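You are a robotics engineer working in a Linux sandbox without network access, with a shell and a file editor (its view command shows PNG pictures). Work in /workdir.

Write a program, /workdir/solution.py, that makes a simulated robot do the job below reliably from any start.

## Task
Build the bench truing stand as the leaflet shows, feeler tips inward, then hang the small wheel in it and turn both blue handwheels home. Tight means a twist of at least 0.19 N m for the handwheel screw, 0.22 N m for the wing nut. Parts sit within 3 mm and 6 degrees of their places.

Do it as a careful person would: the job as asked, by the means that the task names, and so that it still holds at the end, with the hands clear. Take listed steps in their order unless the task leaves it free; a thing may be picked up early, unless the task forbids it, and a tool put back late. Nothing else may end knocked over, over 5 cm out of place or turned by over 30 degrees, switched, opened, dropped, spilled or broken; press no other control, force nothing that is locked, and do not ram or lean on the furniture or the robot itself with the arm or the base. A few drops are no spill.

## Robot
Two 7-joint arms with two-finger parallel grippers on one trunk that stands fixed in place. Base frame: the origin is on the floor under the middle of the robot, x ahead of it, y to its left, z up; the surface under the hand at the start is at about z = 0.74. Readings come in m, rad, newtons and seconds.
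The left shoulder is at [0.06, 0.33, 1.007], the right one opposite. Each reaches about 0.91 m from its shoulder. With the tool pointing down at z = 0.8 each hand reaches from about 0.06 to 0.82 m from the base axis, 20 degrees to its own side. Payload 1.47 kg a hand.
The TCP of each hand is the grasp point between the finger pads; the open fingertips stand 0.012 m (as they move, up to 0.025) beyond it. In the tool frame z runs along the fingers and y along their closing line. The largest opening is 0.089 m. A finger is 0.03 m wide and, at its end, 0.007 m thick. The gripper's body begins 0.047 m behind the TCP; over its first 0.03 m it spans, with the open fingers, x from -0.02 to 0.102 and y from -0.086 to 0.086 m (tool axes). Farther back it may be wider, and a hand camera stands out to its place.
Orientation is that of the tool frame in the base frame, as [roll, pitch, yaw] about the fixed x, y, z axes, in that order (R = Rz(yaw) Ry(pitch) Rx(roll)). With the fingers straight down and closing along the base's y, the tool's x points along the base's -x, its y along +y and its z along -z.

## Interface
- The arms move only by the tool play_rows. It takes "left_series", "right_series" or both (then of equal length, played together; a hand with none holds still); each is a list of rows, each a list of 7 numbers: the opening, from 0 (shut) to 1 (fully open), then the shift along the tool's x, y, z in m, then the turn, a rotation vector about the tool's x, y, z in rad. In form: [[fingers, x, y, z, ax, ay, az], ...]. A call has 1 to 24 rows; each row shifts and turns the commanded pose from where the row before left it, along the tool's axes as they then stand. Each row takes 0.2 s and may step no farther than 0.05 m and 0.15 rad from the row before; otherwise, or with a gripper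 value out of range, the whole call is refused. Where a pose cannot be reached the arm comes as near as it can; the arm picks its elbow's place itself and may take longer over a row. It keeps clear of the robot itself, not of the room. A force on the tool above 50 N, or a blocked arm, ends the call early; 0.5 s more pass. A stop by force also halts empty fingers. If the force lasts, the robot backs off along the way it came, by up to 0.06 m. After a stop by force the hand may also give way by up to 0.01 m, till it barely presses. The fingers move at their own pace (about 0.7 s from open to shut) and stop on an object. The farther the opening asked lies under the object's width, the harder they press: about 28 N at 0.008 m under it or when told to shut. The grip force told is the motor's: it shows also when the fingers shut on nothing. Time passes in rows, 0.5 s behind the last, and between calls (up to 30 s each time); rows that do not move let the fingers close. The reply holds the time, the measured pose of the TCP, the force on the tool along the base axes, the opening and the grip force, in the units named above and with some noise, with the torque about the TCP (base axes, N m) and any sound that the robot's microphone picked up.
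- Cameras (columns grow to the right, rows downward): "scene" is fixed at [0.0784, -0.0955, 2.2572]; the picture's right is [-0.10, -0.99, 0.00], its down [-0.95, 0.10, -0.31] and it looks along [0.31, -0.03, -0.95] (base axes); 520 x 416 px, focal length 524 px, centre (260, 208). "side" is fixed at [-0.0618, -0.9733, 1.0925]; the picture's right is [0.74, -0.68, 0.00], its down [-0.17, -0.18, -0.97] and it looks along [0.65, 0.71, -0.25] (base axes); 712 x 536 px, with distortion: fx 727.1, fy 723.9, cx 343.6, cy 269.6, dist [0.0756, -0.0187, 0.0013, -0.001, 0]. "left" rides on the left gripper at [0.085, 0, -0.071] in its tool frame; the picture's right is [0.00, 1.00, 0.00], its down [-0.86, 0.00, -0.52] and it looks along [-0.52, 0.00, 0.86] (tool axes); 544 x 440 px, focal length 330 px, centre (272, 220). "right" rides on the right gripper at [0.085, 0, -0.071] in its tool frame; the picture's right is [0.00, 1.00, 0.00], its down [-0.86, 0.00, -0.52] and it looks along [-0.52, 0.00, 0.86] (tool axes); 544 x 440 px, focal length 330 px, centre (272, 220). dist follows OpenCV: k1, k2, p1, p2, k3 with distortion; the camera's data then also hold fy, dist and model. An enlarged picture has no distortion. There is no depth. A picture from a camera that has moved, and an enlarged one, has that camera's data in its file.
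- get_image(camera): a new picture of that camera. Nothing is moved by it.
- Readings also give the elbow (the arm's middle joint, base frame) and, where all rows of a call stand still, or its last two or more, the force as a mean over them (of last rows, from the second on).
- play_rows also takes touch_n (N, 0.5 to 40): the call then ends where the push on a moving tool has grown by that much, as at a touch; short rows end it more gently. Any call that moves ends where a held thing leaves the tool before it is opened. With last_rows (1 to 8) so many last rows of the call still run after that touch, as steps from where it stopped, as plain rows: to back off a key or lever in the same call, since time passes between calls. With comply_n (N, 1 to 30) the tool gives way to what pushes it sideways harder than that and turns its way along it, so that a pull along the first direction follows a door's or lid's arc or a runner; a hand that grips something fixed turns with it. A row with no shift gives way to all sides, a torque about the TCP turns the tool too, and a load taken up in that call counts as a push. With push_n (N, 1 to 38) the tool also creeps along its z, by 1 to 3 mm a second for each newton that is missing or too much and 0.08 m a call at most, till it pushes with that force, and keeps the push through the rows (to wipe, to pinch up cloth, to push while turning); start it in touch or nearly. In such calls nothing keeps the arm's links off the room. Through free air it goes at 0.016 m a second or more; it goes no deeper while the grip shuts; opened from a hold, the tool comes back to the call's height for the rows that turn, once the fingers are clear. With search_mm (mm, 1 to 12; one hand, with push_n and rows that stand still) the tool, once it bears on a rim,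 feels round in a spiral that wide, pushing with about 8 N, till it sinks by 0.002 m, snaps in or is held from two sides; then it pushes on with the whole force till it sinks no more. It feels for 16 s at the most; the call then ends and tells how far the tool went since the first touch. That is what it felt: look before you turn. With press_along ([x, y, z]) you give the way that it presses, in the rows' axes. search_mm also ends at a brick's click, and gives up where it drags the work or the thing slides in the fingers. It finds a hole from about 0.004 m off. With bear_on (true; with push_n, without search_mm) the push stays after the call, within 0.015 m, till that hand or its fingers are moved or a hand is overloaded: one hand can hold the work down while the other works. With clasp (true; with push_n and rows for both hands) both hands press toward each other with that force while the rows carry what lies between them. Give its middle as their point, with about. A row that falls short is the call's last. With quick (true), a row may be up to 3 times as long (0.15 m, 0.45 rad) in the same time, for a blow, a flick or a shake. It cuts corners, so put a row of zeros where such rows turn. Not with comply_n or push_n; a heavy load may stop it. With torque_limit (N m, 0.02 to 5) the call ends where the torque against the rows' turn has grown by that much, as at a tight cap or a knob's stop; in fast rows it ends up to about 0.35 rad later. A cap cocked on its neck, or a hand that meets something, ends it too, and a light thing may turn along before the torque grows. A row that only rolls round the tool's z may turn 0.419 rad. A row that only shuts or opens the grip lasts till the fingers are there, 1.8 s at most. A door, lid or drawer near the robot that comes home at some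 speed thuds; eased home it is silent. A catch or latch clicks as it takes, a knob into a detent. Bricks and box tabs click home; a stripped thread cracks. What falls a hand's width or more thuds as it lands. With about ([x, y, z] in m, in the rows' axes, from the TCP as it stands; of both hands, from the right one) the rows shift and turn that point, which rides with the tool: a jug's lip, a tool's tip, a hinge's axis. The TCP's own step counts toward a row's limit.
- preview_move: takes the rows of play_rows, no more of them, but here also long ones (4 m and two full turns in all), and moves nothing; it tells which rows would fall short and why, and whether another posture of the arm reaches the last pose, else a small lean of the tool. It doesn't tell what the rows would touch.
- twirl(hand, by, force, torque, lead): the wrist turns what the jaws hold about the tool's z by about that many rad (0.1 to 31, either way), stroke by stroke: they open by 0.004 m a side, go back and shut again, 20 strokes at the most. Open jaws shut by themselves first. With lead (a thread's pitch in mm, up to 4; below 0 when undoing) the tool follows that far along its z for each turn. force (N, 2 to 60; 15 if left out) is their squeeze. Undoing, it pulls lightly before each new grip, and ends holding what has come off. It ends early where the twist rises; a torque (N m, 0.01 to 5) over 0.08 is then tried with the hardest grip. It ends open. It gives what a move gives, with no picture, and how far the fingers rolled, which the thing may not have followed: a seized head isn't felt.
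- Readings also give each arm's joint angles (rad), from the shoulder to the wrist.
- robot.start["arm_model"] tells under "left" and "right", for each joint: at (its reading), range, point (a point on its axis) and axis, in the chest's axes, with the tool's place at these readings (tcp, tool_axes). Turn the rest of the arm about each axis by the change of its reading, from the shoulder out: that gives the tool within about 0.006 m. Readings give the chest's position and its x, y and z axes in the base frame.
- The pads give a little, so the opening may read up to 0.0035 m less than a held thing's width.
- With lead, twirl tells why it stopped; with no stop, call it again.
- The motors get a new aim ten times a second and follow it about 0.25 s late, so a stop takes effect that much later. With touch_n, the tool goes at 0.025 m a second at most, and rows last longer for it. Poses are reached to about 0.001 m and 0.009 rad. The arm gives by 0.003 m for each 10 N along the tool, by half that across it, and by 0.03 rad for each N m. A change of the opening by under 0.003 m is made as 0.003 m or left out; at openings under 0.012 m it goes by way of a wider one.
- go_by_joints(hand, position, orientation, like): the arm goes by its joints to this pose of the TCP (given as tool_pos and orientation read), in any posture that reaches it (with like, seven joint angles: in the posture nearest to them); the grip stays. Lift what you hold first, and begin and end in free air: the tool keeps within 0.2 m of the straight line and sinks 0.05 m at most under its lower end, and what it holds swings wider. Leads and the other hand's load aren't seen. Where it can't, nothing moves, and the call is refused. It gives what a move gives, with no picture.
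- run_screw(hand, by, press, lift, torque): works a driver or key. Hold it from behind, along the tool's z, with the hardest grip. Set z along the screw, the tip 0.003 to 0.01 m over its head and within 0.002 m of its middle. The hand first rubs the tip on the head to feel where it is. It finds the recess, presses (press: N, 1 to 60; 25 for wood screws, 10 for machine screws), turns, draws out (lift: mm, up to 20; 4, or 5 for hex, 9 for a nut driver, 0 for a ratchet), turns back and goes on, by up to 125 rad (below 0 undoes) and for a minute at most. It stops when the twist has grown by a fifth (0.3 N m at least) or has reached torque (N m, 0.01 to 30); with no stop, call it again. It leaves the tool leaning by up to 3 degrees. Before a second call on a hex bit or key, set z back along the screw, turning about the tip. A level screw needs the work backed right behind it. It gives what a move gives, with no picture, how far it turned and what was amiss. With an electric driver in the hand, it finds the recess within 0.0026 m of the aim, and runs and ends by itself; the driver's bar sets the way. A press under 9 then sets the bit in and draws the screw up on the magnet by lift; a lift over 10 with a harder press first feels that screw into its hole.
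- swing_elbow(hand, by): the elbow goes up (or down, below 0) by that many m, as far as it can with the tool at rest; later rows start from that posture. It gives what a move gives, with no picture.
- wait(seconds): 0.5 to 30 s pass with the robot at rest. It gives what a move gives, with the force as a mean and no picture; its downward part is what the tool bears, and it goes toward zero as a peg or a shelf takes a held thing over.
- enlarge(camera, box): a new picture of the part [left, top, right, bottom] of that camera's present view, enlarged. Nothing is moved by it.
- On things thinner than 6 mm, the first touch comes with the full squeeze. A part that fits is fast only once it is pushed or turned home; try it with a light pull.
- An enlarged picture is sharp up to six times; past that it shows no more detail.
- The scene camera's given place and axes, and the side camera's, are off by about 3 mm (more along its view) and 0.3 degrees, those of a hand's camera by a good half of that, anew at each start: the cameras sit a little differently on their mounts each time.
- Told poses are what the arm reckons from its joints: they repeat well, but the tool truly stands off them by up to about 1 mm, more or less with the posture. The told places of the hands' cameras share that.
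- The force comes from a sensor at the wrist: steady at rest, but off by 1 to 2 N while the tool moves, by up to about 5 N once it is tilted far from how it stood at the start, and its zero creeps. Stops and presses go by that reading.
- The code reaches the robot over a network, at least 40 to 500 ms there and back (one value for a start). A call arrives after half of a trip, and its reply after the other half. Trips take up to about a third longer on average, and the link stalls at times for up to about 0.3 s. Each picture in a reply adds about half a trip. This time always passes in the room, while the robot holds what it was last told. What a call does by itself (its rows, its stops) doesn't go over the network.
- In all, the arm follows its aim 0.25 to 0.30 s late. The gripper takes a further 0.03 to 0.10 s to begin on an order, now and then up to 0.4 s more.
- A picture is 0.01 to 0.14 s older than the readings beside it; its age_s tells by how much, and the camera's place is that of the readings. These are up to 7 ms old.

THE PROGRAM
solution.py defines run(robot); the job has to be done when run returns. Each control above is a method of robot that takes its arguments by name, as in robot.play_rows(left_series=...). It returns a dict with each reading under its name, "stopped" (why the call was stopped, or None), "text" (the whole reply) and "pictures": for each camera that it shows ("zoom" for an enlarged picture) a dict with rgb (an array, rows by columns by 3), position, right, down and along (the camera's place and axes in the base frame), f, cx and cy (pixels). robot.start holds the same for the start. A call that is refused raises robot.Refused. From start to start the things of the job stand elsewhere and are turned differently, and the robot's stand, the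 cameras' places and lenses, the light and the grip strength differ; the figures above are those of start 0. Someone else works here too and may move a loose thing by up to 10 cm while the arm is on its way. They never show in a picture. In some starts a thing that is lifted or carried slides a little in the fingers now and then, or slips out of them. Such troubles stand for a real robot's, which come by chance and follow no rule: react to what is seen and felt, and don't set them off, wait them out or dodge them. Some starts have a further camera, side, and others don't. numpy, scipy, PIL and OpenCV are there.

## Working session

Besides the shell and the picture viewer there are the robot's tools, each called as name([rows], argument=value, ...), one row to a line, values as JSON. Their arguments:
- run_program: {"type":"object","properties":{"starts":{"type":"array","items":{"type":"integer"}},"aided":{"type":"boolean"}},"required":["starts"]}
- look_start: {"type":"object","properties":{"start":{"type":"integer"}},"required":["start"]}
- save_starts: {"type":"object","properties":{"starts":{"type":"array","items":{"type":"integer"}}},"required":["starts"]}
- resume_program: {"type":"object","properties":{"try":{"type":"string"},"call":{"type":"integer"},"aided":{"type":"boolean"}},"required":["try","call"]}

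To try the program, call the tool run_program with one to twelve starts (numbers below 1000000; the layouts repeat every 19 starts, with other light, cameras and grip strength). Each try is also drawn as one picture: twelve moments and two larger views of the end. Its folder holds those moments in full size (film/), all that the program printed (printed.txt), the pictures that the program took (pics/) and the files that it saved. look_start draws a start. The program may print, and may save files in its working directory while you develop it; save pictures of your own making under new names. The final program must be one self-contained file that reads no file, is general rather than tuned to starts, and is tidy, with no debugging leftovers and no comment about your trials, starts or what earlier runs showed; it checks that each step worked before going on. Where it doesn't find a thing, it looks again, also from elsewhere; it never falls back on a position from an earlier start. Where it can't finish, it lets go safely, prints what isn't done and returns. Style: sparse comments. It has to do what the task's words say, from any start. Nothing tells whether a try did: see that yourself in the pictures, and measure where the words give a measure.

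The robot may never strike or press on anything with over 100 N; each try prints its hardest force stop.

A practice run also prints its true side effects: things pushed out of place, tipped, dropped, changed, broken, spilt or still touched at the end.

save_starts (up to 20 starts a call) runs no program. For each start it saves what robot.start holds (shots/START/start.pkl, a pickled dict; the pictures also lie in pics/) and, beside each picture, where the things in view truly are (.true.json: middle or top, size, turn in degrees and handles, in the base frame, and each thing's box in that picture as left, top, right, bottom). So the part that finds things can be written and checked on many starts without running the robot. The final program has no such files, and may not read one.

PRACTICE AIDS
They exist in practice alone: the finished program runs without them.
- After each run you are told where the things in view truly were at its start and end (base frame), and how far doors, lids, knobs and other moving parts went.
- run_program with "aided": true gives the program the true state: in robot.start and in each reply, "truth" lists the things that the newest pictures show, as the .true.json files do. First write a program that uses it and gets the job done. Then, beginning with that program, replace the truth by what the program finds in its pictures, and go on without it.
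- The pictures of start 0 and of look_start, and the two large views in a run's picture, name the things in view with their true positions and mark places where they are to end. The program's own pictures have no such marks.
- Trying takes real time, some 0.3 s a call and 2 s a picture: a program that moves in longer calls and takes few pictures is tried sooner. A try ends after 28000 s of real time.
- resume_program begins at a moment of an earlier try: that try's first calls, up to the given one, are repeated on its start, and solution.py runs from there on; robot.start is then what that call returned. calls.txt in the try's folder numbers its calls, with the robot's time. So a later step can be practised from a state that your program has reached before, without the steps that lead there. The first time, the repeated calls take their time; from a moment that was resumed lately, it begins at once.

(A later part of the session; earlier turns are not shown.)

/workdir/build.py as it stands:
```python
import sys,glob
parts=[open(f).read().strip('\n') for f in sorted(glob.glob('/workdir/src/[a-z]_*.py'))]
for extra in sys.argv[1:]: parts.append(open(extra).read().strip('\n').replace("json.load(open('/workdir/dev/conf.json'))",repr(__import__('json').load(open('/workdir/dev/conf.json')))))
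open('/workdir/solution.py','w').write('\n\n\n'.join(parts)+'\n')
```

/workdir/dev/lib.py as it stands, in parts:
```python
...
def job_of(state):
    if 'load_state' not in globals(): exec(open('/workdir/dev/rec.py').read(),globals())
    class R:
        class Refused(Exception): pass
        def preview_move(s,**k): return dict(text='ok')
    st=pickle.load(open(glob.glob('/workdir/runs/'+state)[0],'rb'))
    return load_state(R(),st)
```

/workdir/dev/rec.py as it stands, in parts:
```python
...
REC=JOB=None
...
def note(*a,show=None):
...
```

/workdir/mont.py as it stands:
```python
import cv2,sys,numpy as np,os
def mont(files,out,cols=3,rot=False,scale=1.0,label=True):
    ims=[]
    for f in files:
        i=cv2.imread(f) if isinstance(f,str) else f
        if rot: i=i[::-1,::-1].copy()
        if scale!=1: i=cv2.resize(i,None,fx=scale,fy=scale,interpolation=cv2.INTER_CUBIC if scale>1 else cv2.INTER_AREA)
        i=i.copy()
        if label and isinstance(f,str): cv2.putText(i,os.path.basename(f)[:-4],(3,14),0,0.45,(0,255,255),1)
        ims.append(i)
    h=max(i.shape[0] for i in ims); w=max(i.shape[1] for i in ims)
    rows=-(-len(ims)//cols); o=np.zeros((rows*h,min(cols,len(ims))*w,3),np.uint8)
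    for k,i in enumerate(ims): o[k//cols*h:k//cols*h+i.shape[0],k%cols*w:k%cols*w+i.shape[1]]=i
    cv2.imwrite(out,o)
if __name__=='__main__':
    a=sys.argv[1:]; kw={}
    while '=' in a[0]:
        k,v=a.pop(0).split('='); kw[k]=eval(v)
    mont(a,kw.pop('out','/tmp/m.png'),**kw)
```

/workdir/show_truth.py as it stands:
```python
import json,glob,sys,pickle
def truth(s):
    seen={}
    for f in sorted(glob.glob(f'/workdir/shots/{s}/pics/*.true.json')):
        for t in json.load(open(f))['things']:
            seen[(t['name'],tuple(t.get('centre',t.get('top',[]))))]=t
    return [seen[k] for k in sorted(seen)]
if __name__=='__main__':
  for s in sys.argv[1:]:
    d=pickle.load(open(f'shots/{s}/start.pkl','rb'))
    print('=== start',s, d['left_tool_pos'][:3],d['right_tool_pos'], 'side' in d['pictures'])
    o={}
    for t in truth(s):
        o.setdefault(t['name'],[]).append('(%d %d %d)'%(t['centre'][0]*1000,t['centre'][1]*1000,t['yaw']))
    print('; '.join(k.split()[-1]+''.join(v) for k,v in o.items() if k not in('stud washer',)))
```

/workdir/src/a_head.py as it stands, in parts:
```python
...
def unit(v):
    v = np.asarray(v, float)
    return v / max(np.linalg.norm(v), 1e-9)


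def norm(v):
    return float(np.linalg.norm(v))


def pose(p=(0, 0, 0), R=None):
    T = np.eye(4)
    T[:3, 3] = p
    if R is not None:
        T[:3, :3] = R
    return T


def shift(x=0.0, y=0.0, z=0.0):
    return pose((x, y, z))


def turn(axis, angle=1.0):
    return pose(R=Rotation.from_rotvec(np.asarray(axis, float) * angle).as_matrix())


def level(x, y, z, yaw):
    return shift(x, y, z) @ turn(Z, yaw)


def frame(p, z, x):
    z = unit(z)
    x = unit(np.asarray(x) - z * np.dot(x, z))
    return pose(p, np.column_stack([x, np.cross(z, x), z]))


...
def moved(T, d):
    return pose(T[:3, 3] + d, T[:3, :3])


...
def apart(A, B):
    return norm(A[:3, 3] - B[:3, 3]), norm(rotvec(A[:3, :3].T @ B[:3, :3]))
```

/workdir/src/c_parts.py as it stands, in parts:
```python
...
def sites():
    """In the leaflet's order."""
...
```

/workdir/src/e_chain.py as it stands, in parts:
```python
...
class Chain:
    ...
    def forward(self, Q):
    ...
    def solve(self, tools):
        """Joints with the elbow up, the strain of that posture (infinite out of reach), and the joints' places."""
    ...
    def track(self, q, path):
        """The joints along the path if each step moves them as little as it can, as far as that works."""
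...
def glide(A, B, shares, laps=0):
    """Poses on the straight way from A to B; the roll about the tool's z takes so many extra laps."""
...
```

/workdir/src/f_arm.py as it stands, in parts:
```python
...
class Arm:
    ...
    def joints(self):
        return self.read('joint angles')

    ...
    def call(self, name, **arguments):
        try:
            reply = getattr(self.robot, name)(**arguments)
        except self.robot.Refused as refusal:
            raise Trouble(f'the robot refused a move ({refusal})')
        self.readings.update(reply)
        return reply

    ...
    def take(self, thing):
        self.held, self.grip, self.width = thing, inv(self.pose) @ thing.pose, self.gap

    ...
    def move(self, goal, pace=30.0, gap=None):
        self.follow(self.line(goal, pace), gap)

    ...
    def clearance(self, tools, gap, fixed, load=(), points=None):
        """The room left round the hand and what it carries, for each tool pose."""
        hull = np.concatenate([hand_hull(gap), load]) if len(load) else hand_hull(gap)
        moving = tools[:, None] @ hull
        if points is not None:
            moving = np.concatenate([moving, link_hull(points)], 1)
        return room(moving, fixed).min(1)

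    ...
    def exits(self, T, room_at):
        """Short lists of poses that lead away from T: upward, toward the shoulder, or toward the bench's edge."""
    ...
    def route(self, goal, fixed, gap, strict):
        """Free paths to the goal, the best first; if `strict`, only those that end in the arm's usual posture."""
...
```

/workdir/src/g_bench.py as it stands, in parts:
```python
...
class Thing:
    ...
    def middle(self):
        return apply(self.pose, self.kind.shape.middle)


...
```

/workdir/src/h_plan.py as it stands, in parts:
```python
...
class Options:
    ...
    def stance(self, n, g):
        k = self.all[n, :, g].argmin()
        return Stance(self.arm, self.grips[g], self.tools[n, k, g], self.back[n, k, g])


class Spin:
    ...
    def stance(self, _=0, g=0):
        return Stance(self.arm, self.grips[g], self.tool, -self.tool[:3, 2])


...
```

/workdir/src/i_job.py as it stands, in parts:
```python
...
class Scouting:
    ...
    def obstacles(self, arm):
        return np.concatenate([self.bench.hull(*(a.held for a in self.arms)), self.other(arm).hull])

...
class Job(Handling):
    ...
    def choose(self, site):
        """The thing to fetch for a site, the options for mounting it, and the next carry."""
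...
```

```bash
cd /workdir; cat > dev/t_way.py <<'EOF'
from lib import *
np.set_printoptions(precision=2,suppress=True,linewidth=170)
def info(job,arm,goal,gap):
    fixed=job.obstacles(arm)
    load=arm.grip@arm.held.kind.hull if arm.held else ()
    ends=np.array([arm.aim,goal]); Q,st,pts=arm.chain.solve(ends)
    print(arm.side,'from',ends[0][:3,3],ends[0][:3,2],'to',goal[:3,3],goal[:3,2]); print(' joints',arm.joints,'\n Q',Q[0],Q[1],st)
    print(' room',arm.clearance(ends,gap,fixed,load),arm.clearance(ends,gap,fixed,load,pts), arm.clearance(ends[:1],gap,fixed,load,arm.chain.forward(arm.joints[None])[2]))
    room_at=lambda T:arm.clearance(T,gap,fixed,load)
    print(' exits',[len(arm.exits(T,room_at)) for T in ends])
    for strict in (True,False):
        t=time.time(); r=list(itertools.islice(arm.route(goal,fixed,gap,strict),3)); print(' strict',strict,len(r),'%.1fs'%(time.time()-t))
if __name__=='__main__':
    job=job_of('028_start36/state_trouble_558.pkl'); site=job.sites[9]
    thing,ends,(take,put,place)=job.choose(site); info(job,take.arm,take.hover,24)
    print(job.arms[0].chain.limits.T, job.arms[0].chain.shoulder)
    job=job_of('028_start38/state_trouble_584.pkl'); site=job.sites[11]; arm=job.arms[0]
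    e=job.ends(site,arm.held)[0].stance(0,4); info(job,arm,moved(e.tool,31*Z),25)
    job=job_of('028_start44/state_trouble_391.pkl'); site=job.sites[8]
    thing,ends,(take,put,place)=job.choose(site); info(job,take.arm,take.hover,51)
EOF
cd dev; python3 t_way.py
```

```text
left from [ 330.6   500.69 1109.1 ] [ 0. -0. -1.] to [ 436.41 -280.13  870.62] [ 0.26  0.   -0.97]
 joints [-0.55 -0.52 -0.01  2.12 -0.    1.55  0.23] 
 Q [-0.57 -0.52 -0.    2.12  0.    1.54  0.22] [ 1.1   0.91 -0.02  1.02 -0.24  1.11 -1.94] [0. 0.]
 room [40.   27.43] [40.   27.43] [40.]
 exits [8, 10]
 strict True 0 2.7s
 strict False 0 2.8s
[[-3.05 -2.02 -3.05 -0.05 -3.05 -1.66 -3.05]
 [ 3.05  2.06  3.05  3.16  3.05  3.11  3.05]] [  60.1  329.9 1007. ]
left from [ 329.2   499.46 1108.4 ] [ 0. -0. -1.] to [ 607.34 -116.4  1060.12] [ 0.34  0.02 -0.94]
 joints [-0.55 -0.52 -0.01  2.12 -0.01  1.55  0.23] 
 Q [-0.56 -0.53 -0.    2.12  0.    1.54  0.22] [ 0.78  0.72 -0.02  0.84 -0.25  1.35  0.86] [0.  0.4]
 room [40.    7.02] [40.    7.02] [40.]
 exits [8, 4]
 strict True 0 1.1s
 strict False 0 1.1s
right from [453.6  248.02 858.2 ] [-0. -0. -1.] to [ 562.29 -388.99  812.82] [ 0. -0. -1.]
 joints [ 0.8   1.02  0.39  0.84 -0.34  1.33 -1.27] 
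 Q [ 0.97  0.98  0.    0.87  0.    1.29 -1.4 ] [-0.12  0.33 -0.    2.09 -0.    0.72 -2.41] [0.33 0.  ]
 room [ 4.76 29.57] [ 4.76 29.57] [4.76]
 exits [8, 15]
 strict True 0 1.1s
 strict False 0 1.0s
```

```bash
cd /workdir; cat > dev/t_way2.py <<'EOF'
from t_way import *
def why(job,arm,goal,gap,top=8):
    fixed=job.obstacles(arm); load=arm.grip@arm.held.kind.hull if arm.held else ()
    room_at=lambda T,p=None:arm.clearance(T,gap,fixed,load,p)
    ends=np.array([arm.aim,goal]); out=[]
    for a,b in itertools.product(*(arm.exits(T,room_at) for T in ends)):
        way=[arm.aim,*a,*b[::-1],goal]; path=np.concatenate([glide(A,B,np.linspace(0,1,int(apart(A,B)[0]/10+apart(A,B)[1]/.07)+2)[1:]) for A,B in zip(way,way[1:])])
        r=room_at(path); J=arm.chain.track(arm.joints,path)
        r2=room_at(path[:len(J)],arm.chain.forward(J)[2]) if len(J) else r
        out.append((min(r.min(),20),r2.min(),len(J)/len(path),[ (T[:3,3]-ends[0][:3,3]).round() for T in a],[(T[:3,3]-goal[:3,3]).round() for T in b],path[r.argmin(),:3,3].round(),path[min(len(J),len(path)-1),:3,3].round(),J[-1] if len(J) else None))
    for o in sorted(out,key=lambda o:-o[0])[:top]: print(*[('%.2f'%x if isinstance(x,(float,np.floating)) else str(x).replace('array','')) for x in o])
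job=job_of('028_start36/state_trouble_558.pkl'); site=job.sites[9]
thing,ends,(take,put,place)=job.choose(site); why(job,take.arm,take.hover,24); print([(t.kind.name,t.middle.round()) for t in job.bench.things],job.bench.back, job.arms[1].pose[:3,3])
job=job_of('028_start44/state_trouble_391.pkl'); site=job.sites[8]
thing,ends,(take,put,place)=job.choose(site); why(job,take.arm,take.hover,51)
EOF
cd dev; python3 t_way2.py
```

```text
20 40.00 0.84 [] [] [ 436. -280.  871.] [ 420. -160.  907.] [-1.23 -1.61  1.21  1.61  1.52  1.72  3.05]
20 40.00 0.80 [] [([ 0.,  0., 45.])] [ 436. -280.  871.] [ 420. -159.  946.] [-1.26 -1.53  1.18  1.56  1.46  1.76  3.05]
20 40.00 0.77 [] [([ 0.,  0., 90.])] [ 436. -280.  871.] [ 420. -158.  984.] [-1.3  -1.49  1.11  1.49  1.45  1.83  3.05]
20 40.00 0.66 [] [([-100.,    0.,    0.]), ([-100.,    0.,  150.])] [ 436. -280.  871.] [ 335. -149. 1036.] [-1.13 -1.48  0.98  1.59  1.36  1.95  3.05]
20 40.00 0.75 [] [([ 0.,  0., 45.]), ([-47.,  77.,  99.])] [ 436. -280.  871.] [ 382. -117.  987.] [-1.13 -1.51  1.09  1.74  1.36  1.81  3.05]
20 40.00 0.72 [] [([ 0.,  0., 45.]), ([-95., 153., 153.])] [ 436. -280.  871.] [ 341.  -76. 1031.] [-1.11 -1.62  0.87  1.85  1.36  2.02  3.05]
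20 40.00 0.71 [] [([  0.,   0., 110.]), ([-47.,  77., 164.])] [ 436. -280.  871.] [ 382. -117. 1044.] [-1.22 -1.47  0.97  1.6   1.36  1.95  3.05]
20 40.00 0.68 [] [([  0.,   0., 110.]), ([-95., 153., 218.])] [ 436. -280.  871.] [ 341.  -82. 1090.] [-1.47 -1.71  0.48  1.67  1.62  2.42  3.05]
[('base', array([461., 100., 764.])), ('leaflet', array([678.,  76., 873.])), ('tray', array([ 536., -306.,  754.])), ('gauge bar', array([419.,  99., 778.])), ('upright', array([520., 209., 850.])), ('upright', array([522., -10., 850.])), ('feeler', array([ 447., -336.,  785.])), ('feeler', array([ 446., -280.,  785.])), ('washer', array([520., 250., 774.])), ('washer', array([522., -51., 774.])), ('washer', array([381.,  99., 774.])), ('wheel', array([556., 507., 858.])), ('chock', array([556., 507., 762.])), ('handwheel', array([352., 370., 773.])), ('cradle', array([355., 382., 758.])), ('handwheel', array([ 347., -211.,  773.])), ('cradle', array([ 351., -222.,  758.])), ('wing nut', array([522., -50., 785.])), ('wing nut', array([520., 250., 785.])), ('wing nut', array([381.,  99., 785.]))] 788.3626815240707 [ 329.8  -500.21 1110.5 ]
4.77 4.77 0.09 [([  0.,   0., 200.]), ([-51., -74., 254.])] [] [454. 248. 868.] [454. 248. 953.] [ 0.9   1.11  0.37  0.41 -0.33  1.64 -1.33]
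4.77 4.77 0.09 [([  0.,   0., 200.]), ([-51., -74., 254.])] [([ 0.,  0., 45.])] [454. 248. 868.] [454. 248. 953.] [ 0.9   1.11  0.37  0.41 -0.33  1.64 -1.33]
4.77 4.77 0.08 [([  0.,   0., 200.]), ([-51., -74., 254.])] [([ 0.,  0., 90.])] [454. 248. 868.] [454. 248. 953.] [ 0.9   1.11  0.37  0.41 -0.33  1.64 -1.33]
4.77 4.77 0.08 [([  0.,   0., 200.]), ([-51., -74., 254.])] [([  0.,   0., 140.])] [454. 248. 868.] [454. 248. 953.] [ 0.9   1.11  0.37  0.41 -0.33  1.64 -1.33]
4.77 4.77 0.08 [([  0.,   0., 200.]), ([-51., -74., 254.])] [([  0.,   0., 200.])] [454. 248. 868.] [454. 248. 953.] [ 0.9   1.11  0.37  0.41 -0.33  1.64 -1.33]
4.77 4.77 0.07 [([  0.,   0., 200.]), ([-51., -74., 254.])] [([  0.,   0., 270.])] [454. 248. 868.] [454. 248. 953.] [ 0.9   1.11  0.37  0.41 -0.33  1.64 -1.33]
4.77 4.77 0.07 [([  0.,   0., 200.]), ([-51., -74., 254.])] [([  0.,   0., 350.])] [454. 248. 868.] [454. 248. 953.] [ 0.9   1.11  0.37  0.41 -0.33  1.64 -1.33]
4.77 4.77 0.08 [([  0.,   0., 200.]), ([-51., -74., 254.])] [([-100.,    0.,    0.]), ([-100.,    0.,  150.])] [454. 248. 868.] [454. 248. 953.] [ 0.9   1.11  0.37  0.41 -0.33  1.64 -1.33]
```

```bash
cd /workdir; cat dev/t_plan.py; cat > dev/x6.py <<'EOF'
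arm=job.arms[0]
def hop(goal):
    q0=arm.joints; t0=REC.t; Q,st,_=arm.chain.solve(goal[None])
    line=arm.chain.forward(q0+np.linspace(0,1,21)[:,None]*(Q[0]-q0))[0][:,:3,3]
    u=unit(line[-1]-line[0]); dev=np.linalg.norm(np.cross(line-line[0],u),axis=1).max(); sink=min(line[0,2],line[-1,2])-line[:,2].min()
    try:
        r=arm.call('go_by_joints',hand=arm.side,position=((goal[:3,3]-arm.bias)/1000).tolist(),orientation=Rotation.from_matrix(goal[:3,:3]).as_euler('xyz').tolist(),like=Q[0].tolist())
    except Trouble as e:
        note('refused',str(e),Q[0]-q0); return
    arm.aim=arm.pose
    note('hop %.1fs'%(REC.t-t0),'dq',Q[0]-q0,'dist %.0f dev %.0f sink %.0f'%(norm(line[-1]-line[0]),dev,sink),'err',(arm.pose-goal)[:3,3],'%.4f'%apart(arm.pose,goal)[1],'qerr',arm.joints-Q[0],'fk',(arm.chain.forward(arm.joints[None])[0][0]-arm.pose)[:3,3])
    return r
def P(x,y,z,yaw,tilt=0): return level(x,y,z,yaw)@turn(Y,-tilt)@frame((0,0,0),-Z,X)
r=hop(P(400,300,1100,0)); note(r['text'][:900])
hop(P(400,300,1090,0))
hop(P(400,300,1060,0))
hop(P(400,300,1100,0))
hop(P(400,300,1100,1.0))
hop(P(400,300,1100,2.6))
hop(P(400,300,1100,-2.6))
hop(P(330,500,1110,.78))
hop(P(450,-200,1080,-2.5,0))
hop(P(330,500,1110,.78))
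hop(P(450,-100,1100,0,.5))
hop(P(500,300,1150,0,.9))
hop(P(300,600,1000,0))
hop(P(300,600,820,0))
hop(P(300,600,790,0))
hop(P(310,600,790,0.3))
hop(P(330,500,1110,.78))
g=arm.pose; arm.move(moved(arm.aim,5*Z)); note('row',(arm.pose-g)[:3,3])
EOF
echo '{"script":"x6.py"}' > dev/conf.json; python3 build.py dev/rec.py; python3 show_truth.py 0 | head -20
```

```text
exec(open('/workdir/dev/lib.py').read()); exec(open('/workdir/dev/rec.py').read(),globals())
class Rb:
    class Refused(Exception): pass
def job_for(run):
    d=pickle.load(open(f'/workdir/shots/{run.split("start")[1]}/start.pkl','rb')); rb=Rb(); rb.start=d
    job=Job(rb); job.bench.things=[Thing(KINDS[n],T) for n,T in pickle.load(open('/workdir/dev/stock/%s.pkl'%run,'rb'))]
    job.bench.find_back([view_of(s) for s in load_shots(run)[:7]])
    return job
def dry(job,stop=99):
    B=job.bench; out=[]
    for k,site in enumerate(job.sites):
        if k==stop: break
        goal=B.base.pose@site.seat; kind=site.kind; o=kind.name[:2]+':'; th=None
        if not B.loose(kind): out.append('none'); continue
        for _ in range(4):
            try: th,E,(take,put,place)=job.choose(site)
            except Trouble as e: o+='FAIL'; th=B.loose(kind)[0]; break
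            g=kind.grips.index(take.grip); o+=take.arm.side[0].upper()+str(g)
            if put is None: o+='(%.0f)'%E[job.arms.index(take.arm)].cost[0,g]; break
            th.pose=place
        th.seat=site.seat@(shift(0,0,-11) if kind is NUT else shift(0,0,-5) if kind is WASHER else np.eye(4)); th.pose=B.base.pose@th.seat
        if kind is SCREW: o+='s%.0f'%min(Spin(a,kind,goal,B.hull(th)).least for a in job.arms)
        out.append(o)
    return out
if __name__=='__main__':
  for run in sys.argv[1:]:
    t0=time.time(); job=job_for(run); out=dry(job); print(run[9:],'%.0f'%job.bench.back,' '.join(out[6:9]),[o for o in out if 'FAIL' in o],flush=True)
=== start 0 [0.4626, -0.0167, 1.0891] [0.4065, -0.4963, 1.0313] True
bar(433 -578 152); screw(448 -412 -169)(532 197 -15); feeler(541 -523 0)(541 -467 0); cradle(448 -418 -87); wheel(720 303 157); base(550 -122 -86); upright(650 -384 -11)(713 159 -5); nut(556 -398 99)(674 -585 49)(777 -415 -34)
```

run_program(starts=[0], aided=true)

```text
start 0: the program ran to its end; ended at 39 s after 18 calls; force stops 0; side effects: none; picture: runs/029_start0/film.png
truly, at the start (base frame, m): stand base middle [0.55, -0.122, 0.762], turned -86.0 degrees; stand upright middle [0.65, -0.384, 0.823], turned -11.0 degrees; stand upright middle [0.713, 0.159, 0.823], turned -5.0 degrees; stud washer middle [0.715, -0.467, 0.759], turned -90.0 degrees; stud washer middle [0.66, -0.467, 0.759], turned -90.0 degrees; stud washer middle [0.605, -0.467, 0.759], turned -90.0 degrees; gauge bar middle [0.433, -0.578, 0.751], turned 152.0 degrees; rim feeler middle [0.541, -0.523, 0.785], turned 0.0 degrees; rim feeler middle [0.541, -0.467, 0.785], turned 0.0 degrees; small spoked wheel middle [0.72, 0.303, 0.858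], turned 157.0 degrees; wing nut middle [0.556, -0.398, 0.748], turned 99.0 degrees; wing nut middle [0.777, -0.415, 0.748], turned -34.0 degrees; wing nut middle [0.674, -0.585, 0.748], turned 49.0 degrees; handwheel screw middle [0.448, -0.412, 0.773], turned -169.0 degrees; handwheel screw middle [0.532, 0.197, 0.773], turned -15.0 degrees; screw cradle middle [0.448, -0.418, 0.758], turned -87.0 degrees
truly, at the end (base frame, m): stand base middle [0.55, -0.122, 0.762], turned -86.0 degrees; stand upright middle [0.65, -0.384, 0.823], turned -11.0 degrees; stand upright middle [0.713, 0.159, 0.823], turned -5.0 degrees; stud washer middle [0.715, -0.467, 0.759], turned -90.0 degrees; stud washer middle [0.66, -0.467, 0.759], turned -90.0 degrees; stud washer middle [0.605, -0.467, 0.759], turned -90.0 degrees; gauge bar middle [0.433, -0.578, 0.751], turned 152.0 degrees; rim feeler middle [0.541, -0.523, 0.785], turned 0.0 degrees; rim feeler middle [0.541, -0.467, 0.785], turned 0.0 degrees; small spoked wheel middle [0.72, 0.303, 0.858], turned 157.0 degrees; wing nut middle [0.556, -0.398, 0.748], turned 99.0 degrees; wing nut middle [0.777, -0.415, 0.748], turned -34.0 degrees; wing nut middle [0.674, -0.585, 0.748], turned 49.0 degrees; handwheel screw middle [0.448, -0.412, 0.773], turned -169.0 degrees; handwheel screw middle [0.532, 0.197, 0.773], turned -15.0 degrees; screw cradle middle [0.448, -0.418, 0.758], turned -87.0 degrees
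```

```bash
cd /workdir; cat runs/029_start0/log.txt | cut -c1-330
```

```text
[1 4s] hop 3.7s dq [-0.47 -0.65 -0.18  0.64  0.03  0.01  2.49] dist 323 dev 36 sink 0 err [0.2  0.09 0.2 ] 0.0037 qerr [-0.01  0.    0.01 -0.    0.   -0.   -0.  ] fk [ 0.5  -1.1   0.48]
[1 4s] t: 3.7
left_tool_pos: [0.4009, 0.2997, 1.1012]
left_orientation: [-3.138, -0.001, 0.0]
left_wrist_force: [-0.4, -0.3, 0.0]
left_moment: [0.05, -0.06, 0.0]
left_finger_gap: 0.0888
left_grip_force: 0.0
left_joint angles: [0.079, -0.454, 0.01, 2.093, 0.002, 1.501, 0.086]
left_elbow: [-0.021, 0.336, 1.2929]
right_tool_pos: [0.4065, -0.4963, 1.0313]
right_orientation: [-3.14, 0.003, 3.14]
right_wrist_force: [-0.4, 0.1, -0.1]
right_moment: [-0.01, -0.05, -0.01]
right_finger_gap: 0.0888
right_grip_force: 0.0
right_joint angles: [-1.196, -0.414, 0.63, 2.176, 0.248, 1.309, 2.471]
right_elbow: [0.06, -0.2451, 1.292]
chest position: [0.0, -0.0, 1.0071]
chest axes: [[1.0, 0.0, 0.0], [0.0, 1.0, 0.0], [0.0, 0.0, 1.0]]
[2 5s] hop 1.2s dq [ 0.01 -0.01 -0.01  0.04 -0.   -0.03  0.  ] dist 11 dev 0 sink 0 err [ 0.2  -0.31  0.2 ] 0.0057 qerr [-0.01  0.    0.01 -0.    0.    0.   -0.  ] fk [ 0.53 -0.65  0.35]
[3 6s] hop 1.0s dq [ 0.01 -0.01 -0.01  0.1  -0.   -0.09  0.  ] dist 31 dev 0 sink 0 err [ 0.2  -0.21 -0.6 ] 0.0054 qerr [-0.01  0.    0.01 -0.    0.    0.   -0.  ] fk [ 0.46 -0.58  1.  ]
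[4 7s] hop 1.0s dq [ 0.01  0.01 -0.01 -0.12 -0.    0.11  0.  ] dist 40 dev 1 sink 0 err [ 0.3  -0.31 -0.1 ] 0.0062 qerr [-0.01  0.    0.01 -0.    0.   -0.   -0.  ] fk [ 0.46 -0.02  0.78]
[5 9s] hop 2.1s dq [ 0.01 -0.   -0.01  0.   -0.    0.    1.  ] dist 1 dev 0 sink 0 err [ 0.4  -0.41  0.1 ] 0.0052 qerr [-0.02  0.    0.01 -0.01  0.01  0.   -0.  ] fk [ 0.79 -0.83  1.43]
[6 12s] hop 2.6s dq [ 0.02 -0.   -0.01  0.01 -0.01 -0.    1.6 ] dist 2 dev 0 sink 0 err [-0.2  -0.31  0.  ] 0.0019 qerr [-0.03  0.    0.03 -0.    0.01  0.   -0.01] fk [ 0.84 -0.75  1.31]
[7 18s] hop 6.7s dq [ 0.03 -0.   -0.03  0.   -0.01 -0.   -5.19] dist 2 dev 0 sink 0 err [-0.1  -0.01  0.2 ] 0.0019 qerr [ 0.01  0.   -0.   -0.    0.    0.    0.  ] fk [ 0.72 -0.33  1.18]
[8 22s] hop 4.0s dq [-0.66 -0.07  0.    0.03 -0.    0.05  2.73] dist 213 dev 18 sink 0 err [-0.5   0.29  0.2 ] 0.0057 qerr [-0.01  0.    0.01 -0.01  0.01  0.   -0.  ] fk [0.47 0.2  1.09]
[9 22s] refused the robot refused a move (it found no way there; nothing moved) [ 1.51  1.54 -0.   -1.61 -0.01  0.46 -1.78]
[10 23s] hop 1.1s dq [ 0.01 -0.   -0.01  0.01 -0.01 -0.    0.  ] dist 1 dev 0 sink 0 err [-0.2  -0.21  0.2 ] 0.0046 qerr [-0.01  0.    0.01 -0.01  0.01  0.   -0.  ] fk [ 0.86 -0.39  1.08]
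[11 26s] hop 2.7s dq [ 1.56  0.63 -0.02 -0.45 -0.46 -0.43  0.91] dist 611 dev 135 sink 0 err [-0.4   0.09  0.  ] 0.0019 qerr [-0.04  0.    0.05 -0.01 -0.01  0.01  0.  ] fk [ 0.75 -0.44  1.45]
[12 29s] hop 2.8s dq [-0.87 -0.82 -0.03  0.9   0.32 -0.73 -0.95] dist 406 dev 47 sink 0 err [ 0.6  -0.21  0.2 ] 0.0039 qerr [-0.01  0.01  0.01 -0.01  0.01  0.   -0.  ] fk [ 0.85 -0.44  0.55]
[13 32s] hop 2.9s dq [-0.91  0.31 -0.01 -0.22  0.14  0.8  -1.02] dist 392 dev 62 sink 0 err [ 0.7  -0.11 -0.2 ] 0.0046 qerr [ 0.01  0.   -0.   -0.   -0.    0.    0.01] fk [ 0.47 -1.15  0.14]
[14 33s] hop 1.5s dq [-0.01  0.3   0.    0.3   0.   -0.59 -0.01] dist 180 dev 14 sink 0 err [-0.3  -0.61 -0.7 ] 0.0047 qerr [ 0.03 -0.   -0.03  0.   -0.01  0.    0.01] fk [ 0.4  -0.73  0.92]
[15 34s] hop 1.1s dq [-0.03  0.09  0.03  0.01  0.01 -0.11 -0.01] dist 30 dev 0 sink 0 err [-0.3   0.49  0.  ] 0.0032 qerr [ 0.04 -0.   -0.04 -0.   -0.    0.    0.01] fk [ 0.58 -0.47  0.97]
[16 36s] hop 1.3s dq [-0.02  0.02  0.04 -0.02  0.    0.    0.31] dist 10 dev 0 sink 0 err [-0.1   0.59  0.4 ] 0.0041 qerr [ 0.03 -0.   -0.03 -0.   -0.    0.    0.01] fk [ 0.42 -0.73  0.63]
[17 38s] hop 2.0s dq [ 0.23 -0.54  0.03 -0.5   0.    1.04  0.73] dist 335 dev 45 sink 0 err [-0.5  -0.01 -0.1 ] 0.0026 qerr [ 0.02  0.   -0.01 -0.   -0.    0.    0.01] fk [ 0.89 -0.29  1.32]
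[18 39s] row [0.1 0.2 5.2]
```

```bash
cd /workdir; ls runs/029_start0 runs/029_start0/film; cut -c1-200 runs/029_start0/calls.txt | head -30
```

```text
runs/029_start0:
calls.txt
film
film.png
log.txt
pics
printed.txt
solution.py

runs/029_start0/film:
00_0s.png
01_6s.png
02_6s.png
03_12s.png
04_18s.png
05_18s.png
06_23s.png
07_23s.png
08_29s.png
09_34s.png
10_34s.png
11_39s.png
1 3.7 s go_by_joints
2 4.9 s go_by_joints
3 5.9 s go_by_joints
4 6.9 s go_by_joints
5 9.0 s go_by_joints
6 11.6 s go_by_joints
7 18.3 s go_by_joints
8 22.3 s go_by_joints
9 23.4 s go_by_joints
10 26.1 s go_by_joints
11 28.9 s go_by_joints
12 31.8 s go_by_joints
13 33.3 s go_by_joints
14 34.4 s go_by_joints
15 35.7 s go_by_joints
16 37.7 s go_by_joints
17 38.7 s play_rows
```

View /workdir/runs/029_start0/film.png

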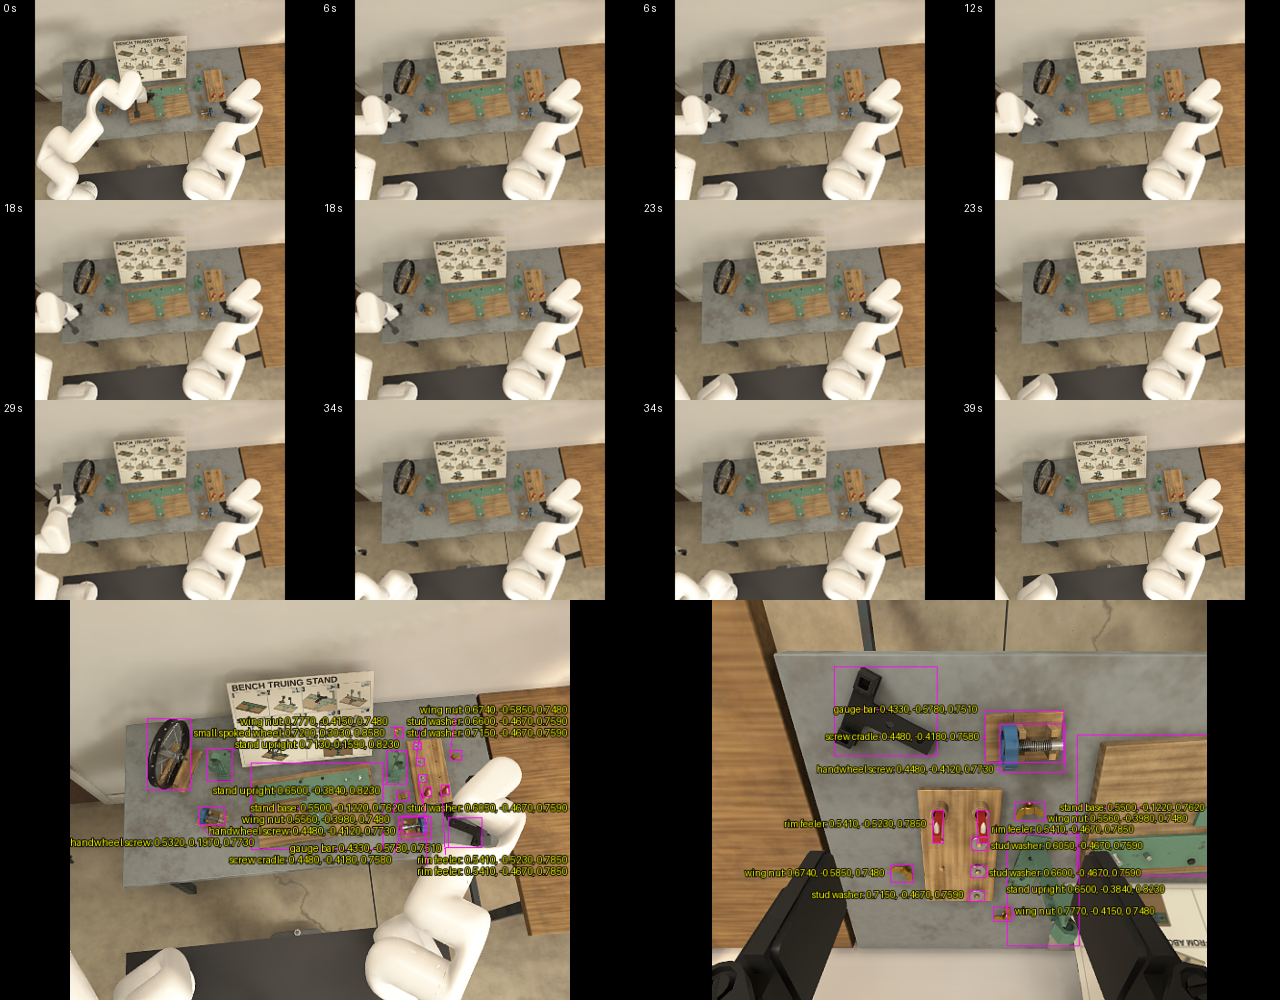

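```bash
cd /workdir; cat > dev/x6.py <<'EOF'
arm=job.arms[0]; data=[]
def hop(goal):
    q0=arm.joints; t0=REC.t; Q,st,_=arm.chain.solve(goal[None])
    try:
        r=arm.call('go_by_joints',hand=arm.side,position=((goal[:3,3]-arm.bias)/1000).tolist(),orientation=Rotation.from_matrix(goal[:3,:3]).as_euler('xyz').tolist(),like=Q[0].tolist()); ok=1
    except Trouble as e: ok=0
    data.append((q0,Q[0],arm.joints,REC.t-t0,ok,goal,arm.pose)); pickle.dump(data,open('hops.pkl','wb'))
def P(x,y,z,yaw,tilt=0,az=0): return shift(x,y,z)@turn(Z,az)@turn(Y,-tilt)@turn(Z,yaw)@frame((0,0,0),-Z,X)
o=job.arms[1]; o.call('go_by_joints',hand='right',position=[.33,-.5,1.11],orientation=Rotation.from_matrix(o.berth[:3,:3]).as_euler('xyz').tolist(),like=o.chain.solve(o.berth[None])[0][0].tolist())
rng=np.random.default_rng(1); v=np.array([400,300,1100,0,0,0.]); n=0
while n<130:
    w=v+rng.choice([.15,.4,1])*rng.normal(size=6)*(120,250,60,1,.6,1.2)
    if not(260<w[0]<560 and -200<w[1]<650 and 1020+.4*max(w[0]-400,0)<w[2]<1250 and abs(w[4])<1.5 and abs(w[3])<2.8 and abs(w[5])<1.7): continue
    g=P(*w); Q,st,_=arm.chain.solve(g[None])
    if not np.isfinite(st[0]) or abs(Q[0,6])>2.85: continue
    hop(g); v=w; n+=1
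EOF
python3 build.py dev/rec.py
```

```text
(no output)
```

run_program(starts=[0], aided=true)

```text
start 0: the program ran to its end; ended at 211 s after 131 calls; force stops 0; side effects: none; picture: runs/030_start0/film.png
truly, at the start (base frame, m): stand base middle [0.55, -0.122, 0.762], turned -86.0 degrees; stand upright middle [0.65, -0.384, 0.823], turned -11.0 degrees; stand upright middle [0.713, 0.159, 0.823], turned -5.0 degrees; stud washer middle [0.715, -0.467, 0.759], turned -90.0 degrees; stud washer middle [0.66, -0.467, 0.759], turned -90.0 degrees; stud washer middle [0.605, -0.467, 0.759], turned -90.0 degrees; gauge bar middle [0.433, -0.578, 0.751], turned 152.0 degrees; rim feeler middle [0.541, -0.523, 0.785], turned 0.0 degrees; rim feeler middle [0.541, -0.467, 0.785], turned 0.0 degrees; small spoked wheel middle [0.72, 0.303, 0.858], turned 157.0 degrees; wing nut middle [0.556, -0.398, 0.748], turned 99.0 degrees; wing nut middle [0.777, -0.415, 0.748], turned -34.0 degrees; wing nut middle [0.674, -0.585, 0.748], turned 49.0 degrees; handwheel screw middle [0.448, -0.412, 0.773], turned -169.0 degrees; handwheel screw middle [0.532, 0.197, 0.773], turned -15.0 degrees; screw cradle middle [0.448, -0.418, 0.758], turned -87.0 degrees
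truly, at the end (base frame, m): stand base middle [0.55, -0.122, 0.762], turned -86.0 degrees; stand upright middle [0.65, -0.384, 0.823], turned -11.0 degrees; stand upright middle [0.713, 0.159, 0.823], turned -5.0 degrees; stud washer middle [0.715, -0.467, 0.759], turned -90.0 degrees; stud washer middle [0.66, -0.467, 0.759], turned -90.0 degrees; stud washer middle [0.605, -0.467, 0.759], turned -90.0 degrees; gauge bar middle [0.433, -0.578, 0.751], turned 152.0 degrees; rim feeler middle [0.541, -0.523, 0.785], turned 0.0 degrees; rim feeler middle [0.541, -0.467, 0.785], turned 0.0 degrees; small spoked wheel middle [0.72, 0.303, 0.858], turned 157.0 degrees; wing nut middle [0.556, -0.398, 0.748], turned 99.0 degrees; wing nut middle [0.777, -0.415, 0.748], turned -34.0 degrees; wing nut middle [0.674, -0.585, 0.748], turned 49.0 degrees; handwheel screw middle [0.448, -0.412, 0.773], turned -169.0 degrees; handwheel screw middle [0.532, 0.197, 0.773], turned -15.0 degrees; screw cradle middle [0.448, -0.418, 0.758], turned -87.0 degrees
truly, parts that move: light switch rocker turns from -7 (shut) to 7 (open) degrees: 7 at the start, 7 to 7 on the way, 7 at the end
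```

```bash
cd /workdir/dev; cat > t_hops.py <<'EOF'
from lib import *
job=job_of('028_start38/state_0_*'); ch=job.arms[0].chain
D=pickle.load(open('/workdir/runs/030_start0/hops.pkl','rb')); R=[]
for q0,q,q1,t,ok,g,p in D:
    T=ch.forward(q0+np.linspace(0,1,21)[:,None]*(q-q0))[0]; line=T[:,:3,3]; u=unit(line[-1]-line[0]); dev=np.linalg.norm(np.cross(line-line[0],u),axis=1).max(); sink=min(line[0,2],line[-1,2])-line[:,2].min()
    m=np.abs(q1-q0).max(); R.append((t-(0.9+1.1*m),ok,t,m,np.abs(q1-q0).argmax(),np.linalg.norm(np.diff(line,axis=0),axis=1).sum(),dev,sink,np.abs(q1-q).max(),apart(g,p)[0],apart(g,p)[1]*100,q0[5],q1[5]))
R=np.array(R); print(len(R),R[:,1].sum()); print(np.sort(R[:,0]))
print('res ok t max j len dev sink qerr poserr roterr q5 q5'); print(R[np.argsort(-R[:,0])[:14]]); print(R[np.argsort(-R[:,8])[:8]]); print(R[np.argsort(-R[:,3])[:8]]); print(R[:,9:11].max(0))
EOF
python3 t_hops.py
```

```text
130 130.0
[-0.1  -0.09 -0.09 -0.08 -0.06 -0.06 -0.04 -0.04 -0.03 -0.03 -0.03 -0.03 -0.03 -0.03 -0.03 -0.02 -0.02 -0.02 -0.02 -0.02 -0.02 -0.01 -0.01 -0.01 -0.01 -0.01 -0.01 -0.01 -0.   -0.   -0.   -0.   -0.
 -0.    0.    0.    0.    0.    0.01  0.01  0.01  0.01  0.01  0.01  0.02  0.02  0.02  0.03  0.03  0.03  0.03  0.03  0.03  0.03  0.04  0.04  0.04  0.04  0.04  0.04  0.04  0.04  0.04  0.04  0.05  0.05
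  0.05  0.05  0.05  0.05  0.05  0.05  0.05  0.06  0.06  0.06  0.07  0.07  0.07  0.07  0.07  0.07  0.07  0.08  0.08  0.08  0.08  0.08  0.08  0.08  0.08  0.09  0.09  0.09  0.11  0.11  0.12  0.12  0.12
  0.13  0.13  0.13  0.13  0.14  0.14  0.14  0.15  0.17  0.18  0.18  0.18  0.18  0.18  0.2   0.2   0.21  0.24  0.24  0.26  0.31  0.78  0.8   0.8   0.83  0.84  0.84  0.89  0.89  0.92  0.95]
res ok t max j len dev sink qerr poserr roterr q5 q5
[[  0.95   1.     2.1    0.22   0.   109.41   3.27   0.     0.05   0.71   0.47   2.21   2.21]
 [  0.92   1.     2.     0.17   6.    72.8    1.78   0.     0.09   1.47   0.46   1.55   1.51]
 [  0.89   1.     2.2    0.37   1.    49.24   0.87   0.     0.06   0.54   0.39   1.95   2.22]
 [  0.89   1.     2.3    0.47   3.    57.62   3.83   0.     0.09   0.94   0.6    2.45   2.47]
 [  0.84   1.     2.1    0.33   1.    54.15   2.74   0.     0.04   0.9    0.5    2.     1.89]
 [  0.84   1.     1.8    0.05   5.    11.25   0.06   0.     0.08   0.67   0.25   1.54   1.59]
 [  0.83   1.     1.9    0.15   5.    32.42   0.74   0.     0.07   0.66   0.3    1.99   1.84]
 [  0.8    1.     1.9    0.18   6.    19.67   0.15   0.     0.07   0.97   0.5    1.72   1.74]
 [  0.8    1.     2.3    0.55   1.    78.85   6.13   0.     0.     0.91   0.32   1.89   2.09]
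 [  0.78   1.     2.4    0.66   0.   311.5   27.04   0.     0.01   0.83   0.4    1.3    1.57]
 [  0.31   1.     1.5    0.27   3.    58.42   2.12   0.     0.01   0.86   0.49   2.02   2.11]
 [  0.26   1.     1.8    0.58   1.   138.75   7.19   0.     0.08   0.44   0.42   2.11   1.76]
 [  0.24   1.     1.9    0.69   6.   121.34   4.1    0.     0.09   0.79   0.42   1.67   1.89]
 [  0.24   1.     1.6    0.42   5.    95.68   4.66   0.     0.01   0.61   0.36   1.7    1.28]]
[[ -0.01   1.     1.1    0.19   6.    36.04   1.38   0.     0.12   0.21   0.72   1.68   1.5 ]
 [ -0.08   1.     1.3    0.44   6.    57.5    3.     0.     0.1    0.93   0.4    1.42   1.7 ]
 [ -0.01   1.     1.     0.1    6.    41.04   0.56   0.     0.09   0.26   0.53   1.67   1.68]
 [  0.24   1.     1.9    0.69   6.   121.34   4.1    0.     0.09   0.79   0.42   1.67   1.89]
 [  0.89   1.     2.3    0.47   3.    57.62   3.83   0.     0.09   0.94   0.6    2.45   2.47]
 [  0.05   1.     1.1    0.14   3.    73.99   1.95   0.     0.09   0.48   0.27   1.5    1.54]
 [  0.92   1.     2.     0.17   6.    72.8    1.78   0.     0.09   1.47   0.46   1.55   1.51]
 [  0.08   1.     1.3    0.29   1.    50.04   1.99   0.     0.09   1.01   0.5    1.87   2.02]]
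[[  0.07   1.     5.3    3.94   6.   392.7   44.18   0.     0.02   1.02   0.3    1.36   0.95]
 [  0.07   1.     4.6    3.3    6.   366.54  38.09   4.22   0.06   1.03   0.6    1.57   1.36]
 [  0.08   1.     3.7    2.48   6.   363.47  40.58   0.     0.02   0.29   0.33   1.5    1.28]
 [  0.08   1.     3.6    2.38   6.   306.79  43.05  17.03   0.02   0.99   0.37   2.36   2.54]
 [  0.12   1.     3.1    1.89   6.   259.32  67.54  59.09   0.01   0.6    0.42   2.25   2.58]
 [  0.     1.     2.3    1.27   6.   183.04   7.68   0.     0.05   0.45   0.16   2.33   1.67]
 [  0.14   1.     2.3    1.14   0.   346.79  36.35   0.     0.01   1.05   0.42   2.09   1.55]
 [  0.15   1.     2.3    1.14   3.   183.25  11.21   0.08   0.02   0.59   0.39   1.46   2.3 ]]
[1.5  0.83]
```

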